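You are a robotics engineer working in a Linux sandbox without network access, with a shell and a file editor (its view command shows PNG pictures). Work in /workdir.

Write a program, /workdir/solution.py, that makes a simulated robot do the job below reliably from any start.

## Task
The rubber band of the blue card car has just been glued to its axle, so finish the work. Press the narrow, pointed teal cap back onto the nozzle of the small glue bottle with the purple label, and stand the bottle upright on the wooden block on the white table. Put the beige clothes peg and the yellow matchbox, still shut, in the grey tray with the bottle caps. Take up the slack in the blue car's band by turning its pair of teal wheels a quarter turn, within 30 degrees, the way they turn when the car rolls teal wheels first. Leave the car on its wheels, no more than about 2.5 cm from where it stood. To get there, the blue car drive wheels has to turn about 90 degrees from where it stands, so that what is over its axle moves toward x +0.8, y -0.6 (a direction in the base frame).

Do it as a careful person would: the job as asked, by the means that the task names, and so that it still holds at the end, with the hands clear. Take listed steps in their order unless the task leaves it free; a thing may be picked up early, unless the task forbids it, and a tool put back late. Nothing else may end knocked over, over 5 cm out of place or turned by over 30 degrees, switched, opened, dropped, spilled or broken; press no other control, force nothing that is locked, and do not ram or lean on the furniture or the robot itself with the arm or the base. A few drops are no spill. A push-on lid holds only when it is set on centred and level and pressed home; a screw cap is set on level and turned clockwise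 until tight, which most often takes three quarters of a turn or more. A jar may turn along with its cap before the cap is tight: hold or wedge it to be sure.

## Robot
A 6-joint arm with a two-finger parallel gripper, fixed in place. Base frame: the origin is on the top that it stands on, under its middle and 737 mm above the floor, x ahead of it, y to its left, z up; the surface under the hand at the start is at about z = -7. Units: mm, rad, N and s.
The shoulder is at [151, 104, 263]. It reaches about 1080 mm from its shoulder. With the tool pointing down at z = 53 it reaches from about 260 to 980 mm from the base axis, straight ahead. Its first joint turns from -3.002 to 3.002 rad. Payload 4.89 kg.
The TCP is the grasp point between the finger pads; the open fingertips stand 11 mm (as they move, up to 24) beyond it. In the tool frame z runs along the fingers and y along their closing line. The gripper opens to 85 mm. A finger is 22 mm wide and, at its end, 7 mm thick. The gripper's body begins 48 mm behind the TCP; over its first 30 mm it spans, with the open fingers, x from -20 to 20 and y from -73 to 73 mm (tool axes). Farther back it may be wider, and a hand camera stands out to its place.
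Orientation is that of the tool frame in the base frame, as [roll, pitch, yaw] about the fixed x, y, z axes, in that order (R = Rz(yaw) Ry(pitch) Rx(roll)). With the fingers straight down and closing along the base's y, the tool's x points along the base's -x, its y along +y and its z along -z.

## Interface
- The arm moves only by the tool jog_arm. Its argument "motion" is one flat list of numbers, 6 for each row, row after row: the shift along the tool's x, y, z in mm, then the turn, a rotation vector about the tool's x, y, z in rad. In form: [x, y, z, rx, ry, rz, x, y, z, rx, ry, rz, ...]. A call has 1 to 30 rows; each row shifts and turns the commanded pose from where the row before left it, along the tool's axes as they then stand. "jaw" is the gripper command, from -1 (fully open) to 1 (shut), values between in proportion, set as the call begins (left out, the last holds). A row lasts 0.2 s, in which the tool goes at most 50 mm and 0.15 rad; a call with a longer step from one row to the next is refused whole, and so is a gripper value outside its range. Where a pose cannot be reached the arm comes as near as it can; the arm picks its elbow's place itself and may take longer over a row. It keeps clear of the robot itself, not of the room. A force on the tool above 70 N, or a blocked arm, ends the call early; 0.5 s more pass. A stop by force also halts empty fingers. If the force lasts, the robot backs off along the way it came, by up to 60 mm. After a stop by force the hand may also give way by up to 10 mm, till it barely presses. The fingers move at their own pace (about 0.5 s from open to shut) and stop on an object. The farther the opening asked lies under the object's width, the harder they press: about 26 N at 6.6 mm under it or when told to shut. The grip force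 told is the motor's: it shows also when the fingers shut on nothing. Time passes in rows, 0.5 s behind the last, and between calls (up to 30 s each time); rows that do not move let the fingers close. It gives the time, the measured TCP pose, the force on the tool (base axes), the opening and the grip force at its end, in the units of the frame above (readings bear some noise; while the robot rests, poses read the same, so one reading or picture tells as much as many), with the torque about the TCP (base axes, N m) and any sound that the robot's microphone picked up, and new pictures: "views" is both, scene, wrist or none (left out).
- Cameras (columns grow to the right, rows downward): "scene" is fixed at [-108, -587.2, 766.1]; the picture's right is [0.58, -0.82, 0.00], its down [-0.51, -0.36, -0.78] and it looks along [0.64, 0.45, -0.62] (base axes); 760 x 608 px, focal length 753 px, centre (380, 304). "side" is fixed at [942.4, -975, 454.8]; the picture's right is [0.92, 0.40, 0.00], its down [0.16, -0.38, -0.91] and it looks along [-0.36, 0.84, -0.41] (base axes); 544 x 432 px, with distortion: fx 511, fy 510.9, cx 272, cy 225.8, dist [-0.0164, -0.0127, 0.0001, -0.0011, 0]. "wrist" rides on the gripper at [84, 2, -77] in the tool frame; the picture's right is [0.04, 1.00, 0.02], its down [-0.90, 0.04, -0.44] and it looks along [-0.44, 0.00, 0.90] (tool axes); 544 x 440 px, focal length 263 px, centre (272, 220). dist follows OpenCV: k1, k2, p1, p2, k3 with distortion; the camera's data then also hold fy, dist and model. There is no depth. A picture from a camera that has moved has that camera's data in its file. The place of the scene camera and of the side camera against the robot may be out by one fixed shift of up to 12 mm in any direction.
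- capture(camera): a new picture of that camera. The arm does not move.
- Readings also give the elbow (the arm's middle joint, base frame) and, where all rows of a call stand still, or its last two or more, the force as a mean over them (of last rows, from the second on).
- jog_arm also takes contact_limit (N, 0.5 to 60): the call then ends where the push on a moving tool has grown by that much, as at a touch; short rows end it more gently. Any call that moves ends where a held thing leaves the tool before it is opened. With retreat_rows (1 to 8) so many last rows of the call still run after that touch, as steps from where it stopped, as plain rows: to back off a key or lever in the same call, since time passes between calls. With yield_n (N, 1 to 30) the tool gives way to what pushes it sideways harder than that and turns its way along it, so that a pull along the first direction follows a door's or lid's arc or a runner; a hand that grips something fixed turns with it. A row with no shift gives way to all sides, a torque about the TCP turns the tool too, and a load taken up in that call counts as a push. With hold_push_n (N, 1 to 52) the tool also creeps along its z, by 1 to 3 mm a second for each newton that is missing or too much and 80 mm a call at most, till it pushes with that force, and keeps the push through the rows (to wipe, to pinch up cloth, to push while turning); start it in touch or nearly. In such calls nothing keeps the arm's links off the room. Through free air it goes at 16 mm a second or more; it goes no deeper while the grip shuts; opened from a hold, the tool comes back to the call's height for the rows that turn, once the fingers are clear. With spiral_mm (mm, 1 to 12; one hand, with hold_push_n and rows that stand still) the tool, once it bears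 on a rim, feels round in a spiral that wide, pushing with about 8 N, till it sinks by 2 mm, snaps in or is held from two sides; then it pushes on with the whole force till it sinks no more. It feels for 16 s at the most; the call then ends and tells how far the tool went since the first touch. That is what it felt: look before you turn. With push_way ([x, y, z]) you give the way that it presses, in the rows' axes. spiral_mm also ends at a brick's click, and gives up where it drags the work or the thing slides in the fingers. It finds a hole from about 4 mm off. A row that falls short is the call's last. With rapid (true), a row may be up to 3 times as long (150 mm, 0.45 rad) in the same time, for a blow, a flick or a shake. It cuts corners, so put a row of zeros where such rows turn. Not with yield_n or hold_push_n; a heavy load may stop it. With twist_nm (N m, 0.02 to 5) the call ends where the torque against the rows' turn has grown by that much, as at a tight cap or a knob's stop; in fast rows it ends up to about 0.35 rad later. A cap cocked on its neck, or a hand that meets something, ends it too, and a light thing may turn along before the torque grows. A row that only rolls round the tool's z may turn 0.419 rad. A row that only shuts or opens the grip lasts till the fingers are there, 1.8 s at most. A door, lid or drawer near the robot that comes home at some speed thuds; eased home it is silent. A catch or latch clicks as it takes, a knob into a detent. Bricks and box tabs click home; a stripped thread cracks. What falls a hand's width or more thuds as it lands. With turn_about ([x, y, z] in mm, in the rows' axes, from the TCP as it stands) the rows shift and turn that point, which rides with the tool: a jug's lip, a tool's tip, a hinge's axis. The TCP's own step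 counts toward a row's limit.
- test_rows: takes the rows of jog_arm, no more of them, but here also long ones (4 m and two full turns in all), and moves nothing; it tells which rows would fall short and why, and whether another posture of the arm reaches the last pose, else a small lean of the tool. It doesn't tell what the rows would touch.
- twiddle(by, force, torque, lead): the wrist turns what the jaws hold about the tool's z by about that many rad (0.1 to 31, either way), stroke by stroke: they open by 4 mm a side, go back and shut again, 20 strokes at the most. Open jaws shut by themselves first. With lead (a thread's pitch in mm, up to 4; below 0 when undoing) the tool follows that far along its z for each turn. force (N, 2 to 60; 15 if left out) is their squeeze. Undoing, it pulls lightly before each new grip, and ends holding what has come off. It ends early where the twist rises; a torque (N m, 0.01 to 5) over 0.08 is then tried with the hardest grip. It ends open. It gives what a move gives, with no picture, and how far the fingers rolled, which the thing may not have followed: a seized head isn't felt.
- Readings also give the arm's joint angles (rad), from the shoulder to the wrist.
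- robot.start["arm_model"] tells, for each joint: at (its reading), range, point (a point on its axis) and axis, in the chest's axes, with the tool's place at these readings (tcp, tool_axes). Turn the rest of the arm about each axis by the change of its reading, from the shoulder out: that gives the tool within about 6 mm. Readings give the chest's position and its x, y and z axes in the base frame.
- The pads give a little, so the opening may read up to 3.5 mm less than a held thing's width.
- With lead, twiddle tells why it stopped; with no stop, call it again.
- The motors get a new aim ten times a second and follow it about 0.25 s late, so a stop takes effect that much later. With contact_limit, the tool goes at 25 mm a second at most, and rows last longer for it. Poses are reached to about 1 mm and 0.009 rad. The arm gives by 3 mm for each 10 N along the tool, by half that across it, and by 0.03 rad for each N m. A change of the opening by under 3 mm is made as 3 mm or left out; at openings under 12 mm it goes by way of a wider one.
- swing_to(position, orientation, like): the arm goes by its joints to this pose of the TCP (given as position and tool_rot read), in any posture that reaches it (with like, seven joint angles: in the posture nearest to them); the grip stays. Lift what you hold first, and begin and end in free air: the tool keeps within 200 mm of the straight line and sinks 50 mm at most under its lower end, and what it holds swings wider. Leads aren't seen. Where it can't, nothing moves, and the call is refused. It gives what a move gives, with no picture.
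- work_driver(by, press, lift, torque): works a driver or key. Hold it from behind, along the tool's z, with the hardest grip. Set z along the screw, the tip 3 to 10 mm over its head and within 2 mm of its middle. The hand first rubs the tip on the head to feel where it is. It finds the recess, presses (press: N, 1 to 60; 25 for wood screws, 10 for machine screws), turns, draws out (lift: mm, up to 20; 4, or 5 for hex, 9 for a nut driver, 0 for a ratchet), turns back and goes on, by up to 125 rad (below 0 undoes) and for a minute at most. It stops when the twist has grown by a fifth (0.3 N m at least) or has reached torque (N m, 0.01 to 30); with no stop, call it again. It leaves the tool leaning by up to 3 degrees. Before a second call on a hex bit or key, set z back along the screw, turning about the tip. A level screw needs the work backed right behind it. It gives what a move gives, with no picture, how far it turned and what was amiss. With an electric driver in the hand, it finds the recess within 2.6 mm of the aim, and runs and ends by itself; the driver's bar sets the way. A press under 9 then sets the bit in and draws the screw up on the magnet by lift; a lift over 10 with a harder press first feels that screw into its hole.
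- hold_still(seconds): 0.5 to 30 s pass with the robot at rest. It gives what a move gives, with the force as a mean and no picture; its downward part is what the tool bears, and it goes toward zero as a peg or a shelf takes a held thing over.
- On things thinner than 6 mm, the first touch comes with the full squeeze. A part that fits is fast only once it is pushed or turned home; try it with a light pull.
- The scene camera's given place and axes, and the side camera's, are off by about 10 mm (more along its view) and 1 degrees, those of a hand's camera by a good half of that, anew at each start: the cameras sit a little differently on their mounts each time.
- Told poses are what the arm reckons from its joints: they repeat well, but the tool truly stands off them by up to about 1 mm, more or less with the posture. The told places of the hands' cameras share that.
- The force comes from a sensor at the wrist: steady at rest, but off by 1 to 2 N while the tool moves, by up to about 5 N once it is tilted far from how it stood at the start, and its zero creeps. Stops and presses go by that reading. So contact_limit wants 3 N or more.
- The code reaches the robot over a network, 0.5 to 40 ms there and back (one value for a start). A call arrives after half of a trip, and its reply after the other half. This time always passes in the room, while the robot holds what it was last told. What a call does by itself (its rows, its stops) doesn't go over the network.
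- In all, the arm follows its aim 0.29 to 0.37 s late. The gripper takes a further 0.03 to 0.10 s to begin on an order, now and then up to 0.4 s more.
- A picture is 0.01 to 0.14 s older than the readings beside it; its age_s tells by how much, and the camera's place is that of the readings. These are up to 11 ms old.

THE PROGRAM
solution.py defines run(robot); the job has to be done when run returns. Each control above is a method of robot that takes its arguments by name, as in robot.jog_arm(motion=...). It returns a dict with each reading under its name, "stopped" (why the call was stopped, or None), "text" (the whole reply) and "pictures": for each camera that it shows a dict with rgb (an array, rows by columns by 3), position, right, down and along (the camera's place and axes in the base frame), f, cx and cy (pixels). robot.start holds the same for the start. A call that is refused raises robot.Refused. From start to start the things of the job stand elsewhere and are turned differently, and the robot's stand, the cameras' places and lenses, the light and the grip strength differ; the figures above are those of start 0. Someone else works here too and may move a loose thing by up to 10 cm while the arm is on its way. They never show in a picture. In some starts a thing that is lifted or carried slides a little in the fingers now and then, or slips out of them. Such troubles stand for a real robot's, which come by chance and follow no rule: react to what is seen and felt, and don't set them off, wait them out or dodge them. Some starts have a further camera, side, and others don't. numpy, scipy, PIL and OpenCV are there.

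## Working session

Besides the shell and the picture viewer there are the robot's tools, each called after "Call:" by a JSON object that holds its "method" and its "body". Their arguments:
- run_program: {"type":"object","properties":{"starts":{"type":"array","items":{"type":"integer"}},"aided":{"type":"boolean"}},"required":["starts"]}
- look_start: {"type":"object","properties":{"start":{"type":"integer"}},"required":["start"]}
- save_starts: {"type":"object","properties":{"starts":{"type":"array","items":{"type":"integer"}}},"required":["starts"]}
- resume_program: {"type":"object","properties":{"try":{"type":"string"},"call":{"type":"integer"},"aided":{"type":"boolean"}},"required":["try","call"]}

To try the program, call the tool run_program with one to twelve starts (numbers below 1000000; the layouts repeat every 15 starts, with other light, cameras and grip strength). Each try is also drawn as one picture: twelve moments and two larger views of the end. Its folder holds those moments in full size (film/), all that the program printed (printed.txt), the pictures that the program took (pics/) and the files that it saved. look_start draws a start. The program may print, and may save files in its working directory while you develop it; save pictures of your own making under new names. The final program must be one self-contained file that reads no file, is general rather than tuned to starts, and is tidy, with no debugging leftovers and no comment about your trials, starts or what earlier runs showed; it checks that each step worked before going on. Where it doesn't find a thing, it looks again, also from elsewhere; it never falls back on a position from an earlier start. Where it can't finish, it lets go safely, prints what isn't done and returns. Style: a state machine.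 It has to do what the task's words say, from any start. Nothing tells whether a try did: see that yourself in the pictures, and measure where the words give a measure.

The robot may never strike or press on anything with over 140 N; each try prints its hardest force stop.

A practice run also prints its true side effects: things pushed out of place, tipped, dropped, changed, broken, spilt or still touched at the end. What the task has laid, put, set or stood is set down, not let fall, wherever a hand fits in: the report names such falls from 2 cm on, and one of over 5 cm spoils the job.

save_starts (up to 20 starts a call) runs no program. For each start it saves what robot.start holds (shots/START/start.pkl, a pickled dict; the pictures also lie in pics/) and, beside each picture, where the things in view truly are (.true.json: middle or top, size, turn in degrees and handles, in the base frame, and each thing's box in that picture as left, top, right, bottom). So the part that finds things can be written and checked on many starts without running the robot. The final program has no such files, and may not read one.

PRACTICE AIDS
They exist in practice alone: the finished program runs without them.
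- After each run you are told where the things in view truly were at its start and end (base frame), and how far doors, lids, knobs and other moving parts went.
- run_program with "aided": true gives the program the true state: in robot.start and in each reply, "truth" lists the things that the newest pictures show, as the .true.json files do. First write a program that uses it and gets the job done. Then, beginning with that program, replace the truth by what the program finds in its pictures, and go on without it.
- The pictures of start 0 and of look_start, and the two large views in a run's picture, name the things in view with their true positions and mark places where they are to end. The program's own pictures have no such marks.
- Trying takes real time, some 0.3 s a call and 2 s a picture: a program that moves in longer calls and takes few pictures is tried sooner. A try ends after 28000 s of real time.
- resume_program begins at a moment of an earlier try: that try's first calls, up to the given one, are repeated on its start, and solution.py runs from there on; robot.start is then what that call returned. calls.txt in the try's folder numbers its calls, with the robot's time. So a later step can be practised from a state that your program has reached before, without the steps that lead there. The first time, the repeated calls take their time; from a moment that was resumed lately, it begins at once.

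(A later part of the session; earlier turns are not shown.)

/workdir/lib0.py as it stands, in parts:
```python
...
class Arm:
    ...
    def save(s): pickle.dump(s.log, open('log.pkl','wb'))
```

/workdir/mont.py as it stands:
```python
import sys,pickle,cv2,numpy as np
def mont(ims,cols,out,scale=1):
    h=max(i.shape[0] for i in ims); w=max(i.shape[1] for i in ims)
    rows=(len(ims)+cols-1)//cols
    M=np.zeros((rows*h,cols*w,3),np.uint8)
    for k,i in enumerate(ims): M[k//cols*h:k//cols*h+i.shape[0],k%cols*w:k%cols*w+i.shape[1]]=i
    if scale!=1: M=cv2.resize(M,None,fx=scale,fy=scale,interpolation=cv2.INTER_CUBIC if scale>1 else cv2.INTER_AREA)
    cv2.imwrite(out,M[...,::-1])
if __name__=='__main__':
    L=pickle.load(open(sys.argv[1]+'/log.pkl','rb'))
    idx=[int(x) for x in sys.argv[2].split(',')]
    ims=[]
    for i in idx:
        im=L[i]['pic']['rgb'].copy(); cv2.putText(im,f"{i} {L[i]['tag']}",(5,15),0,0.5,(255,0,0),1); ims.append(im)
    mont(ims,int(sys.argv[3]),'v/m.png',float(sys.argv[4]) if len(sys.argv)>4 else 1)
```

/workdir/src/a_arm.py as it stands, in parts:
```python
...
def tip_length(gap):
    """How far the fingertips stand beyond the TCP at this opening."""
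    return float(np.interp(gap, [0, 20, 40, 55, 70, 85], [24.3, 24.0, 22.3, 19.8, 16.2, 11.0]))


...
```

Call:
{"method": "run_program", "body": {"starts": [0,1,3,7,10,14], "aided": true}}

```text
start 0: the program ran to its end; ended at 82 s after 54 calls; force stops 0; side effects: none; picture: runs/005_start0/film.png
truly, at the start (base frame, mm): instant glue bottle middle [530.0, -457.0, 26.0], turned 66.0 degrees; wooden block top top [600.0, -426.0, 15.0], turned -34.0 degrees; beige clothes peg middle [948.0, -374.0, -2.0], turned -146.0 degrees; cap tray middle [427.0, 400.0, 3.0], turned 137.0 degrees; matchbox middle [696.0, -196.0, 1.0], turned -161.0 degrees; blue car drive wheels middle [524.0, -103.0, 7.0], turned to -0.0 degrees (shut 0.0, open 360.0); matchstick middle [553.0, -302.0, -6.0], turned -59.0 degrees; matchstick middle [663.0, -267.0, -6.0], turned -66.0 degrees; matchstick middle [695.0, -274.0, -6.0], turned -25.0 degrees; matchbox tray middle [696.0, -196.0, -2.0], slid to 0.0 (shut 0.0, open 42.0); wooden block middle [600.0, -426.0, 4.0], turned -40.0 degrees; instant glue cap middle [386.0, -262.0, 7.0], turned -79.0 degrees; rubber band middle [511.0, -88.0, 10.0]; rubber band car middle [492.0, -79.0, 10.0], turned -40.0 degrees; blue car front wheels middle [460.0, -56.0, 8.0], turned to -0.0 degrees (shut 0.0, open 360.0); rubber band middle [752.0, -91.0, -6.0]
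truly, at the end (base frame, mm): instant glue bottle middle [530.0, -457.0, 26.0], turned 66.0 degrees; wooden block top top [600.0, -426.0, 15.0], turned -34.0 degrees; beige clothes peg middle [948.0, -374.0, -2.0], turned -146.0 degrees; cap tray middle [427.0, 400.0, 3.0], turned 137.0 degrees; matchbox middle [696.0, -196.0, 1.0], turned -161.0 degrees; blue car drive wheels middle [524.0, -103.0, 7.0], turned to -0.0 degrees (shut 0.0, open 360.0); bottle cap middle [405.0, 380.0, 3.0], turned 17.0 degrees; bottle cap middle [446.0, 416.0, 3.0], turned -103.0 degrees; bottle cap middle [359.0, 418.0, 3.0], turned 57.0 degrees; bottle cap middle [446.0, 337.0, 3.0], turned -23.0 degrees; bottle cap middle [405.0, 459.0, 3.0], turned -63.0 degrees; bottle cap middle [492.0, 379.0, 3.0], turned -143.0 degrees; short card strip middle [403.0, 284.0, -6.0], turned -45.0 degrees; long card strip middle [287.0, 336.0, -6.0], turned -9.0 degrees; short card strip middle [346.0, 267.0, -6.0], turned -32.0 degrees; long card strip middle [300.0, 283.0, -6.0], turned -38.0 degrees
truly, parts that move: blue car drive wheels turns from 0 (shut) to 360 (open) degrees: -0 at the start, -0 to -0 on the way, -0 at the end; matchbox tray slides from 0 (shut) to 42 (open) mm: 0 at the start, 0 to 0 on the way, 0 at the end; blue car front wheels turns from 0 (shut) to 360 (open) degrees: -0 at the start, -0 to -0 on the way, -0 at the end; jaw of the beige clothes peg turns from 0 (shut) to 20 (open) degrees: -0 at the start, -0 to -0 on the way, -0 at the end; glue gun switch slides from 0 (shut) to 12 (open) mm: 0 at the start, 0 to 0 on the way, 0 at the end; glue gun trigger slides from 0 (shut) to 11 (open) mm: -0 at the start, -0 to -0 on the way, -0 at the end; jaw of the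 red clothes peg turns from 0 (shut) to 20 (open) degrees: -0 at the start, -0 to -0 on the way, -0 at the end

start 1: the program ran to its end; ended at 84 s after 54 calls; force stops 0; side effects: none; picture: runs/005_start1/film.png
truly, at the start (base frame, mm): instant glue bottle middle [329.0, -340.0, 29.0], turned -114.0 degrees; wooden block top top [505.0, -427.0, 18.0], turned -37.0 degrees; beige clothes peg middle [533.0, -129.0, 2.0], turned -169.0 degrees; cap tray middle [323.0, 388.0, 7.0], turned 117.0 degrees; matchbox middle [711.0, -437.0, 4.0], turned 16.0 degrees; blue car drive wheels middle [449.0, -111.0, 11.0], turned to 0.0 degrees (shut 0.0, open 360.0); pierced orange bottle cap middle [403.0, 112.0, 3.0], turned -45.0 degrees; rubber band car middle [419.0, -87.0, 13.0], turned -43.0 degrees; blue car front wheels middle [390.0, -62.0, 11.0], turned to 0.0 degrees (shut 0.0, open 360.0); rubber band middle [437.0, -96.0, 13.0]; pierced green bottle cap middle [451.0, 168.0, 3.0], turned -13.0 degrees; wheel and axle middle [331.0, 117.0, 28.0], turned -43.0 degrees; wheel and axle middle [368.0, 172.0, 28.0], turned -13.0 degrees; jaw of the beige clothes peg middle [529.0, -121.0, 2.0], turned to -0.0 degrees (shut 0.0, open 20.0); reed sleeve middle [292.0, 181.0, 0.0], turned 42.0 degrees; reed sleeve middle [274.0, 161.0, 0.0], turned -120.0 degrees
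truly, at the end (base frame, mm): instant glue bottle middle [329.0, -340.0, 29.0], turned -114.0 degrees; wooden block top top [505.0, -427.0, 18.0], turned -37.0 degrees; beige clothes peg middle [533.0, -129.0, 2.0], turned -169.0 degrees; cap tray middle [323.0, 388.0, 7.0], turned 117.0 degrees; matchbox middle [711.0, -437.0, 4.0], turned 16.0 degrees; blue car drive wheels middle [449.0, -111.0, 11.0], turned to 0.0 degrees (shut 0.0, open 360.0); bottle cap middle [296.0, 378.0, 6.0], turned -3.0 degrees; bottle cap middle [319.0, 325.0, 6.0], turned -43.0 degrees; bottle cap middle [345.0, 397.0, 6.0], turned -123.0 degrees; bottle cap middle [267.0, 428.0, 6.0], turned 37.0 degrees; bottle cap middle [375.0, 347.0, 6.0], turned -163.0 degrees; bottle cap middle [322.0, 450.0, 6.0], turned -83.0 degrees; long card strip middle [267.0, 279.0, -2.0], turned -59.0 degrees; long card strip middle [237.0, 281.0, -2.0], turned -58.0 degrees; short card strip middle [352.0, 248.0, -2.0], turned -35.0 degrees; short card strip middle [322.0, 233.0, -2.0], turned -4.0 degrees
truly, parts that move: blue car drive wheels turns from 0 (shut) to 360 (open) degrees: 0 at the start, 0 to 0 on the way, 0 at the end; blue car front wheels turns from 0 (shut) to 360 (open) degrees: 0 at the start, 0 to 0 on the way, 0 at the end; jaw of the beige clothes peg turns from 0 (shut) to 20 (open) degrees: -0 at the start, -0 to -0 on the way, -0 at the end; matchbox tray slides from 0 (shut) to 41 (open) mm: 0 at the start, 0 to 0 on the way, 0 at the end; yellow car front wheels turns from 0 (shut) to 360 (open) degrees: -0 at the start, -0 to -0 on the way, -0 at the end; jaw of the red clothes peg turns from 0 (shut) to 20 (open) degrees: -0 at the start, -0 to -0 on the way, -0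 at the end; glue gun switch slides from 0 (shut) to 12 (open) mm: 0 at the start, 0 to 0 on the way, 0 at the end; glue gun trigger slides from 0 (shut) to 10 (open) mm: -0 at the start, -0 to -0 on the way, -0 at the end

start 3: the program ran to its end; ended at 83 s after 54 calls; force stops 0; side effects: none; picture: runs/005_start3/film.png
truly, at the start (base frame, mm): instant glue bottle middle [591.0, -150.0, 33.0], turned 2.0 degrees; wooden block top top [961.0, -50.0, 21.0], turned 0.0 degrees; beige clothes peg middle [1012.0, 411.0, 2.0], turned -53.0 degrees; cap tray middle [277.0, 581.0, 8.0], turned -16.0 degrees; matchbox middle [820.0, 264.0, 5.0], turned 58.0 degrees; blue car drive wheels middle [692.0, 201.0, 13.0], turned to -0.0 degrees (shut 0.0, open 360.0); instant glue cap middle [657.0, -18.0, 13.0], turned -10.0 degrees
truly, at the end (base frame, mm): instant glue bottle middle [591.0, -150.0, 33.0], turned 2.0 degrees; wooden block top top [961.0, -50.0, 21.0], turned 0.0 degrees; beige clothes peg middle [1012.0, 411.0, 2.0], turned -53.0 degrees; cap tray middle [277.0, 581.0, 8.0], turned -16.0 degrees; matchbox middle [820.0, 264.0, 5.0], turned 58.0 degrees; blue car drive wheels middle [692.0, 201.0, 13.0], turned to -0.0 degrees (shut 0.0, open 360.0); bottle cap middle [267.0, 555.0, 8.0], turned 104.0 degrees; bottle cap middle [202.0, 569.0, 8.0], turned 64.0 degrees; bottle cap middle [290.0, 611.0, 8.0], turned -136.0 degrees; bottle cap middle [329.0, 532.0, 8.0], turned 144.0 degrees; bottle cap middle [227.0, 633.0, 8.0], turned -176.0 degrees; bottle cap middle [354.0, 596.0, 8.0], turned -96.0 degrees; long card strip middle [236.0, 441.0, -2.0], turned -1.0 degrees; short card strip middle [343.0, 453.0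, -2.0], turned -9.0 degrees; long card strip middle [282.0, 420.0, -2.0], turned 5.0 degrees; short card strip middle [340.0, 411.0, -2.0], turned 5.0 degrees
truly, parts that move: blue car drive wheels turns from 0 (shut) to 360 (open) degrees: -0 at the start, -0 to -0 on the way, -0 at the end; blue car front wheels turns from 0 (shut) to 360 (open) degrees: -0 at the start, -0 to -0 on the way, -0 at the end; matchbox tray slides from 0 (shut) to 47 (open) mm: 0 at the start, 0 to 0 on the way, 0 at the end; jaw of the beige clothes peg turns from 0 (shut) to 20 (open) degrees: -0 at the start, -0 to -0 on the way, -0 at the end; yellow car front wheels turns from 0 (shut) to 360 (open) degrees: -0 at the start, -0 to -0 on the way, -0 at the end; yellow car drive wheels turns from 0 (shut) to 360 (open) degrees: -0 at the start, -0 to -0 on the way, -0 at the end; glue gun trigger slides from 0 (shut) to 12 (open) mm: -0 at the start, -0 to -0 on the way, -0 at the end

start 7: the program ran to its end; ended at 83 s after 54 calls; force stops 0; side effects: none; picture: runs/005_start7/film.png
truly, at the start (base frame, mm): instant glue bottle middle [526.0, 106.0, 35.0], turned -11.0 degrees; wooden block top top [890.0, 42.0, 23.0], turned 5.0 degrees; beige clothes peg middle [923.0, 136.0, 5.0], turned -117.0 degrees; cap tray middle [238.0, 614.0, 10.0], turned 158.0 degrees; matchbox middle [851.0, 293.0, 7.0], turned 89.0 degrees; blue car drive wheels middle [609.0, 267.0, 15.0], turned to -0.0 degrees (shut 0.0, open 360.0); instant glue cap middle [592.0, 55.0, 15.0], turned -38.0 degrees; blue car front wheels middle [523.0, 265.0, 16.0], turned to -0.0 degrees (shut 0.0, open 360.0); card offcut middle [287.0, 206.0, 0.0], turned 106.0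 degrees; rubber band car middle [566.0, 266.0, 17.0], turned -1.0 degrees; rubber band middle [588.0, 271.0, 17.0]
truly, at the end (base frame, mm): instant glue bottle middle [526.0, 106.0, 35.0], turned -11.0 degrees; wooden block top top [890.0, 42.0, 23.0], turned 5.0 degrees; beige clothes peg middle [923.0, 136.0, 5.0], turned -117.0 degrees; cap tray middle [238.0, 614.0, 10.0], turned 158.0 degrees; matchbox middle [851.0, 293.0, 7.0], turned 89.0 degrees; blue car drive wheels middle [609.0, 267.0, 15.0], turned to -0.0 degrees (shut 0.0, open 360.0); bottle cap middle [223.0, 586.0, 10.0], turned 38.0 degrees; bottle cap middle [251.0, 638.0, 10.0], turned -82.0 degrees; bottle cap middle [281.0, 558.0, 10.0], turned -2.0 degrees; bottle cap middle [162.0, 607.0, 10.0], turned 78.0 degrees; bottle cap middle [193.0, 666.0, 10.0], turned -42.0 degrees; bottle cap middle [312.0, 617.0, 10.0], turned -122.0 degrees; short card strip middle [249.0, 493.0, 0.0], turned -33.0 degrees; long card strip middle [177.0, 483.0, 0.0], turned 17.0 degrees; short card strip middle [231.0, 454.0, 0.0], turned 20.0 degrees; wheel and axle middle [331.0, 447.0, 34.0], turned 29.0 degrees
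truly, parts that move: blue car drive wheels turns from 0 (shut) to 360 (open) degrees: -0 at the start, -0 to -0 on the way, -0 at the end; blue car front wheels turns from 0 (shut) to 360 (open) degrees: -0 at the start, -0 to -0 on the way, -0 at the end; matchbox tray slides from 0 (shut) to 46 (open) mm: 0 at the start, 0 to 0 on the way, 0 at the end; jaw of the beige clothes peg turns from 0 (shut) to 20 (open) degrees: -0 at the start, -0 to -0 on the way, -0 at the end; glue gun trigger slides from 0 (shut) to 11 (open) mm: -0 at the start, -0 to -0 on the way, -0 at the end

start 10: the program ran to its end; ended at 79 s after 55 calls; force stops 0; side effects: none; picture: runs/005_start10/film.png
truly, at the start (base frame, mm): instant glue bottle middle [682.0, -74.0, 23.0], turned 37.0 degrees; wooden block top top [860.0, 80.0, 11.0], turned 7.0 degrees; beige clothes peg middle [862.0, 203.0, -5.0], turned 81.0 degrees; cap tray middle [254.0, 563.0, 0.0], turned 5.0 degrees; matchbox middle [969.0, 157.0, -3.0], turned 161.0 degrees; blue car drive wheels middle [593.0, 276.0, 4.0], turned to 0.0 degrees (shut 0.0, open 360.0); wheel and axle middle [341.0, 364.0, 22.0], turned 1.0 degrees; card offcut middle [294.0, 273.0, -9.0], turned 5.0 degrees; reed sleeve middle [267.0, 356.0, -7.0], turned 102.0 degrees; reed sleeve middle [266.0, 384.0, -7.0], turned -94.0 degrees; card offcut middle [312.0, 194.0, -9.0], turned 57.0 degrees; wheel and axle middle [330.0, 431.0, 22.0], turned 31.0 degrees; pierced orange bottle cap middle [408.0, 409.0, -4.0], turned -23.0 degrees; long card strip middle [180.0, 371.0, -9.0], turned 54.0 degrees; card offcut middle [155.0, 284.0, -9.0], turned -55.0 degrees; short card strip middle [258.0, 453.0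, -9.0], turned 10.0 degrees
truly, at the end (base frame, mm): instant glue bottle middle [682.0, -74.0, 23.0], turned 37.0 degrees; wooden block top top [860.0, 80.0, 11.0], turned 7.0 degrees; beige clothes peg middle [862.0, 203.0, -5.0], turned 81.0 degrees; cap tray middle [254.0, 563.0, 0.0], turned 5.0 degrees; matchbox middle [969.0, 157.0, -3.0], turned 161.0 degrees; blue car drive wheels middle [593.0, 276.0, 4.0], turned to 0.0 degrees (shut 0.0, open 360.0); bottle cap middle [253.0, 538.0, -1.0], turned 125.0 degrees; bottle cap middle [194.0, 529.0, -1.0], turned 85.0 degrees; bottle cap middle [254.0, 592.0, -1.0], turned -115.0 degrees; bottle cap middle [195.0, 590.0, -1.0], turned -155.0 degrees; bottle cap middle [313.0, 539.0, -1.0], turned 165.0 degrees; short card strip middle [225.0, 460.0, -9.0], turned 11.0 degrees; bottle cap middle [313.0, 601.0, -1.0], turned -75.0 degrees; short card strip middle [258.0, 453.0, -9.0], turned 10.0 degrees; wheel and axle middle [330.0, 431.0, 22.0], turned 31.0 degrees; long card strip middle [135.0, 426.0, -9.0], turned 2.0 degrees
truly, parts that move: blue car drive wheels turns from 0 (shut) to 360 (open) degrees: 0 at the start, 0 to 0 on the way, 0 at the end; blue car front wheels turns from 0 (shut) to 360 (open) degrees: -0 at the start, -0 to -0 on the way, -0 at the end; jaw of the beige clothes peg turns from 0 (shut) to 20 (open) degrees: -0 at the start, -0 to -0 on the way, -0 at the end; matchbox tray slides from 0 (shut) to 42 (open) mm: 0 at the start, 0 to 0 on the way, 0 at the end; glue gun switch slides from 0 (shut) to 12 (open) mm: 0 at the start, 0 to 0 on the way, 0 at the end

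start 14: the program ran to its end; ended at 81 s after 54 calls; force stops 0; side effects: none; picture: runs/005_start14/film.png
truly, at the start (base frame, mm): instant glue bottle middle [510.0, 117.0, 29.0], turned -137.0 degrees; wooden block top top [919.0, 103.0, 16.0], turned 12.0 degrees; beige clothes peg middle [728.0, 374.0, -3.0], turned -118.0 degrees; cap tray middle [28.0, 575.0, 3.0], turned -86.0 degrees; matchbox middle [1021.0, 224.0, 0.0], turned 53.0 degrees; blue car drive wheels middle [606.0, 297.0, 8.0], turned to -0.0 degrees (shut 0.0, open 360.0); instant glue cap middle [636.0, 78.0, 8.0], turned -36.0 degrees
truly, at the end (base frame, mm): instant glue bottle middle [510.0, 117.0, 29.0], turned -137.0 degrees; wooden block top top [919.0, 103.0, 16.0], turned 12.0 degrees; beige clothes peg middle [728.0, 374.0, -3.0], turned -118.0 degrees; cap tray middle [28.0, 575.0, 3.0], turned -86.0 degrees; matchbox middle [1021.0, 224.0, 0.0], turned 53.0 degrees; blue car drive wheels middle [606.0, 297.0, 8.0], turned to -0.0 degrees (shut 0.0, open 360.0); bottle cap middle [0.0, 576.0, 3.0], turned 34.0 degrees; bottle cap middle [1.0, 510.0, 3.0], turned 74.0 degrees; bottle cap middle [60.0, 574.0, 3.0], turned 154.0 degrees; bottle cap middle [70.0, 509.0, 3.0], turned -166.0 degrees; bottle cap middle [-9.0, 641.0, 3.0], turned -6.0 degrees; bottle cap middle [59.0, 640.0, 3.0], turned 114.0 degrees; pen pot middle [-131.0, 558.0, 43.0], turned 6.0 degrees; long card strip middle [81.0, 415.0, -7.0], turned 10.0 degrees; long card strip middle [153.0, 471.0, -7.0], turned 16.0 degrees; long card strip middle [85.0, 384.0, -7.0], turned 23.0 degrees
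truly, parts that move: blue car drive wheels turns from 0 (shut) to 360 (open) degrees: -0 at the start, -0 to -0 on the way, -0 at the end; blue car front wheels turns from 0 (shut) to 360 (open) degrees: -0 at the start, -0 to -0 on the way, -0 at the end; jaw of the beige clothes peg turns from 0 (shut) to 20 (open) degrees: -0 at the start, -0 to -0 on the way, -0 at the end; matchbox tray slides from 0 (shut) to 47 (open) mm: 0 at the start, 0 to 0 on the way, 0 at the end; yellow car front wheels turns from 0 (shut) to 360 (open) degrees: -0 at the start, -0 to -0 on the way, -0 at the end
```

```bash
cd /workdir; cat runs/005*/printed.txt; python3 mont.py runs/005_start14 3,4,5,6,8,25,19,20,26 3 0.9
```

```text
(no output)
```

View /workdir/v/m.png

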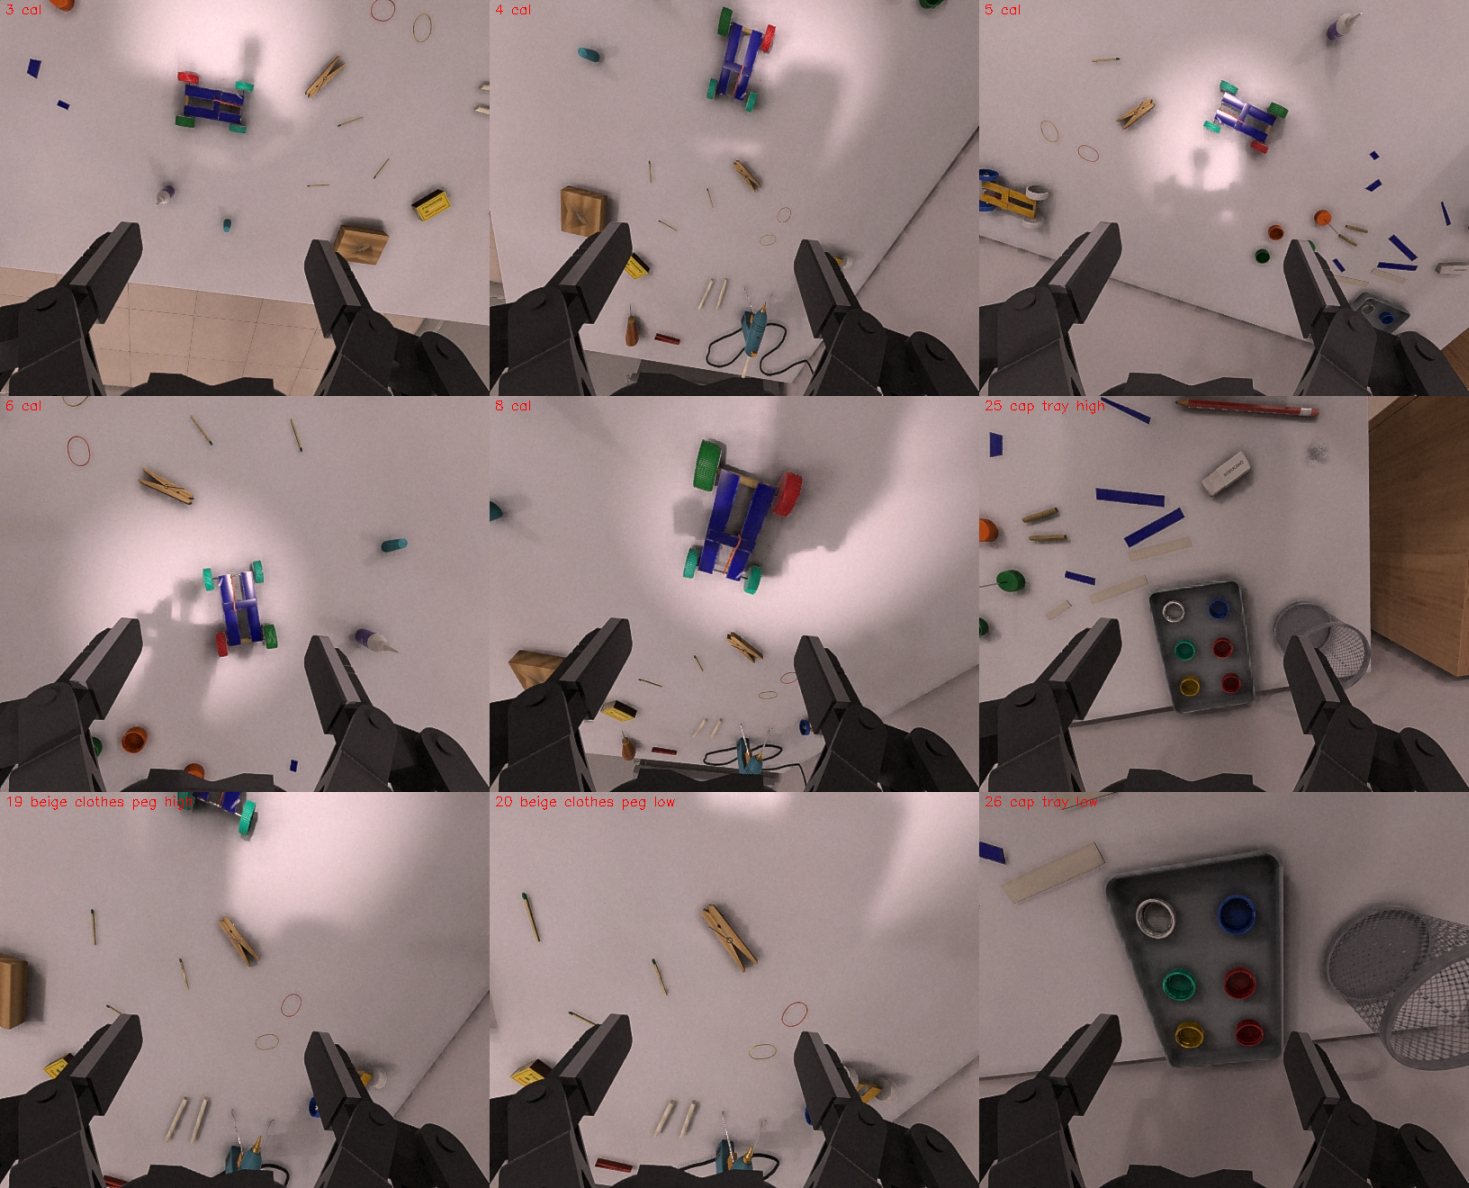

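```bash
cd /workdir; cat > src/b_view.py <<'E'


# ---------------------------------------------------------------- pictures

def box_corners(low, high):
    return np.array([[x, y, z] for x in (low[0], high[0]) for y in (low[1], high[1])
                     for z in (low[2], high[2])], float)


def gripper_parts(gap):
    """Corners of the gripper's convex parts in the tool frame."""
    tip, inner = tip_length(gap), gap / 2
    finger = [box_corners((-11, inner, tip - 40), (11, inner + 8, tip)),
              box_corners((-8, inner, tip - 50), (8, inner + 14, tip - 14)),
              np.vstack([box_corners((-19, inner, tip - 52), (19, inner + 16, tip - 38)),
                         box_corners((-19, 6, -80), (19, 73, -62)),
                         box_corners((-14, 50, tip - 75), (14, 64 + gap / 9, tip - 80 + gap / 2.6))])]
    return finger + [part * [1, -1, 1] for part in finger] + [box_corners((-30, -38, -80), (30, 38, -48))]


class View:
    """A picture with the place of its camera, and the hand if the camera rides on it."""

    def __init__(self, picture, tool=None, mount=np.zeros(6)):
        self.picture, self.tool = picture, tool
        self.rgb = np.asarray(picture["rgb"], np.uint8)
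        self.focal = float(picture["f"])
        self.centre = np.array([picture["cx"], picture["cy"]], float) - 0.5
        self.position = np.array(picture["position"], float)
        self.axes = np.array([picture["right"], picture["down"], picture["along"]], float)
        if tool is not None:
            tool_axes = tool[1]
            self.position = self.position + tool_axes @ mount[:3]
            self.axes = self.axes @ Rotation.from_rotvec(tool_axes @ mount[3:]).as_matrix().T
        if "dist" in picture:
            lens = np.array([[self.focal, 0, self.centre[0]], [0, picture["fy"], self.centre[1]], [0, 0, 1]])
            ideal = lens.copy()
            ideal[1, 1] = self.focal
            self.rgb = cv2.undistort(self.rgb, lens, np.array(picture["dist"], float), None, ideal)

    def project(self, points):
        local = (points - self.position) @ self.axes.T
        return local[..., :2] / np.maximum(local[..., 2:], 1.0) * self.focal + self.centre

    def rays(self, pixels):
        flat = (np.asarray(pixels, float) - self.centre) / self.focal
        rays = np.concatenate([flat, np.ones_like(flat[..., :1])], -1) @ self.axes
        return rays / np.linalg.norm(rays, axis=-1, keepdims=True)

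    def cast(self, pixels, z):
        """Where the pixels' rays meet the level plane at z."""
        rays = self.rays(pixels)
        return self.position + rays * (z - self.position[2]) / np.minimum(rays[..., 2:], -0.02)

    def grain(self, point):
        """Millimetres per pixel at a point."""
        return max((point - self.position) @ self.axes[2], 1.0) / self.focal

    def outline(self, points):
        """Mask of the convex hull of the points."""
        mask = np.zeros(self.rgb.shape[:2], np.uint8)
        pixels = np.clip(self.project(points), -5000, 5000).round().astype(np.int32)
        return cv2.fillConvexPoly(mask, cv2.convexHull(pixels), 1) > 0

    def sample(self, image, points):
        """The image's values at a grid of points, zero outside the picture."""
        pixels = np.clip(self.project(points), -9, 9999).astype(np.float32)
        return cv2.remap(image.astype(np.float32), pixels, None, cv2.INTER_LINEAR)

    @cached_property
    def clear(self):
        """Pixels that the gripper does not cover."""
        covered = np.zeros(self.rgb.shape[:2], bool)
        if self.tool is not None:
            point, axes, gap = self.tool
            for part in gripper_parts(gap):
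                covered |= self.outline(part @ axes.T + point)
        covered[[0, -1]] = covered[:, [0, -1]] = True
        return ~ndimage.binary_dilation(covered, iterations=2)

    @cached_property
    def balanced(self):
        """The picture scaled so that the white table is (1, 1, 1)."""
        image = cv2.GaussianBlur(self.rgb.astype(np.float32), (0, 0), 0.6) + 1
        pixels = image[self.clear][::7]
        level = pixels.mean(1)
        pixels = pixels[(level >= np.percentile(level, 35)) & (level <= np.percentile(level, 85))]
        tint = np.median(pixels / pixels.mean(1, keepdims=True), 0)
        return image / (tint * np.median(pixels)).astype(np.float32)

    @cached_property
    def hsv(self):
        return cv2.split(cv2.cvtColor(self.balanced, cv2.COLOR_RGB2HSV))

    @cached_property
    def vividness(self):
        """Saturation, damped in the dark, which light and shade hardly change."""
        _, saturation, value = self.hsv
        return saturation * value / (value + 0.12)


def level_grid(centre, half, cell, z):
    """Points of a level square around centre; rows run along y, columns along x."""
    steps = np.arange(-half, half + cell / 2, cell)
    x, y = np.meshgrid(centre[0] + steps, centre[1] + steps)
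    return np.stack([x, y, np.full_like(x, z)], -1)


def match_marks(views, centre, table):
    """Pairs of pixels that show the same coloured corner in two views."""
    half, cell = 420.0, 1.2
    grid = level_grid(centre, half, cell, table)
    plans = [np.clip(view.sample(view.vividness, grid) * 330 - 25, 0, 255).astype(np.uint8) for view in views]
    usable = []
    for view in views:
        steep = np.linalg.norm(grid - view.position, axis=-1) < 1.7 * (view.position[2] - table)
        seen = view.sample(ndimage.binary_erosion(view.clear, iterations=14), grid) > 0.5
        usable.append(cv2.erode((steep & seen).astype(np.uint8), np.ones((15, 15), np.uint8)))
    flow = dict(winSize=(15, 15), maxLevel=3)
    matches = []
    for second in range(len(views)):
        for first in range(second):
            marks = cv2.goodFeaturesToTrack(plans[first], 90, 0.01, 7, mask=usable[first] & usable[second],
                                            blockSize=5)
            if marks is None:
                continue
            there, found, error = cv2.calcOpticalFlowPyrLK(plans[first], plans[second], marks, None, **flow)
            back, _, _ = cv2.calcOpticalFlowPyrLK(plans[second], plans[first], there, None, **flow)
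            good = (found[:, 0] > 0) & (np.linalg.norm(back - marks, axis=2)[:, 0] < 0.4) & (error[:, 0] < 14)
            if good.any():
                points = [np.c_[cells[good, 0] * cell + grid[0, 0, :2], np.full(good.sum(), table)]
                          for cells in (marks, there)]
                matches.append((first, second, views[first].project(points[0]), views[second].project(points[1])))
    return matches


def calibrate_mount(views, matches):
    """The hand camera's shift and turn against its told place, from rays that have to meet.

    Also gives the points where they meet well.
    """
    def meet(mount):
        moved = [View(view.picture, view.tool, mount) for view in views]
        misses, points = [], []
        for first, second, here, there in matches:
            a, b = moved[first].rays(here), moved[second].rays(there)
            base, normal = moved[second].position - moved[first].position, np.cross(a, b)
            sine = np.linalg.norm(normal, axis=1) + 1e-9
            misses.append(normal @ base / sine)
            points.append(moved[first].position + a * (np.sum(np.cross(base, b) * normal, 1) / sine ** 2)[:, None])
        return np.concatenate(misses), np.concatenate(points)

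    spread = np.array([6.0, 6.0, 6.0, 0.012, 0.012, 0.012])
    mount = np.zeros(6)
    for tolerance in (3.0, 1.0, 0.4):
        mount = least_squares(lambda m: np.r_[meet(m)[0], 0.3 * m / spread], mount, x_scale=spread,
                              loss="cauchy", f_scale=tolerance).x
    misses, points = meet(mount)
    return mount, points[np.abs(misses) < 0.6]
E
cat > dev.py <<'E'
import pickle,glob,sys,time
src=''.join(open(f).read() for f in sorted(glob.glob('/workdir/src/[a-w]_*.py')))
exec(compile(src,'all','exec'))
from mont import mont
np.set_printoptions(precision=2,suppress=True,linewidth=160)
def load(d):
    L=pickle.load(open(d+'/log.pkl','rb')); T={}
    for l in L:
        for t in l['truth'] or []: T[t['name']]=t
    return L,T
def mk(l,mount=np.zeros(6)): return View(l['pic'],(l['p'],l['R'],l['gap']) if l['cam']=='wrist' else None,mount)
E
cat > t_cal.py <<'E'
from dev import *
ims=[]
for d in sorted(glob.glob(sys.argv[1])):
    L,T=load(d); V=[mk(l) for l in L if l['tag']=='cal']
    hub=T['rubber band car']['centre']; t=time.time()
    M=match_marks(V,hub,-4.); m,pts=calibrate_mount(V,M)
    mA,_=calibrate_mount(V,M[::2]); mB,_=calibrate_mount(V,M[1::2])
    print(d,sum(len(x[2]) for x in M),len(pts),m[:3],np.degrees(m[3:]),'half diff',(mA-mB)[:3],np.degrees(mA-mB)[3:],np.percentile(pts[:,2],[10,25]),T['matchbox']['foot_top_z'][0],round(time.time()-t,1))
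    np.save(d+'/mount.npy',m)
    v=mk(L[8],m); p,R,g=v.tool
    # finger front faces, rectified
    yy,zz=np.meshgrid(np.arange(-60,60,.2),np.arange(18,-22,-.2)); G=np.stack([np.full_like(yy,11),yy,zz],-1)@R.T+p
    im=np.clip(v.sample(v.balanced,G)*200,0,255).astype(np.uint8)
    for y in(-42.65,42.65): im[:,int(round((y+60)/.2))]=(255,0,0)
    im[int((18-11)/.2)]=(255,0,0)
    ims.append(im)
o=v.rgb.copy(); o[~v.clear&ndimage.binary_dilation(v.clear)]=(0,255,0); ims.append(o[240:])
mont(ims,2,'v/m.png')
E
python3 t_cal.py 'runs/005*'
```

```text
runs/005_start0 503 349 [-0.61  5.43 -7.26] [ 0.65  0.26 -0.63] half diff [ 0.61 -0.07 -0.17] [-0.04 -0.08  0.09] [-5.92  2.63] -7.0 1.1
runs/005_start1 715 527 [-0.7  -2.38  1.75] [-0.39  0.03  0.27] half diff [-0.14 -0.1   0.49] [-0.01 -0.01 -0.03] [-3.3  -1.07] -3.0 1.1
runs/005_start10 571 397 [ 3.81 -3.34 -7.39] [ 0.04 -0.63 -0.38] half diff [-0.84 -0.55  0.55] [ 0.02  0.13 -0.36] [-12.98  -4.25] -10.0 1.3
runs/005_start14 549 345 [ 2.36  4.34 -0.86] [-0.24 -0.38 -0.42] half diff [-1.11  0.12  1.8 ] [ 0.04  0.08 -0.09] [-7.98  7.67] -8.0 1.5
runs/005_start3 687 493 [ -1.53  -2.87 -10.24] [-0.76 -0.62 -0.33] half diff [ 1.32  0.15 -0.07] [ 0.04 -0.2  -0.06] [-1.28  9.49] -3.0 1.3
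runs/005_start7 624 414 [-4.36  3.48  6.84] [ 0.17  0.43 -0.28] half diff [-0.15  0.28  0.44] [0.04 0.01 0.06] [0.08 9.63] 0.0 1.2
```

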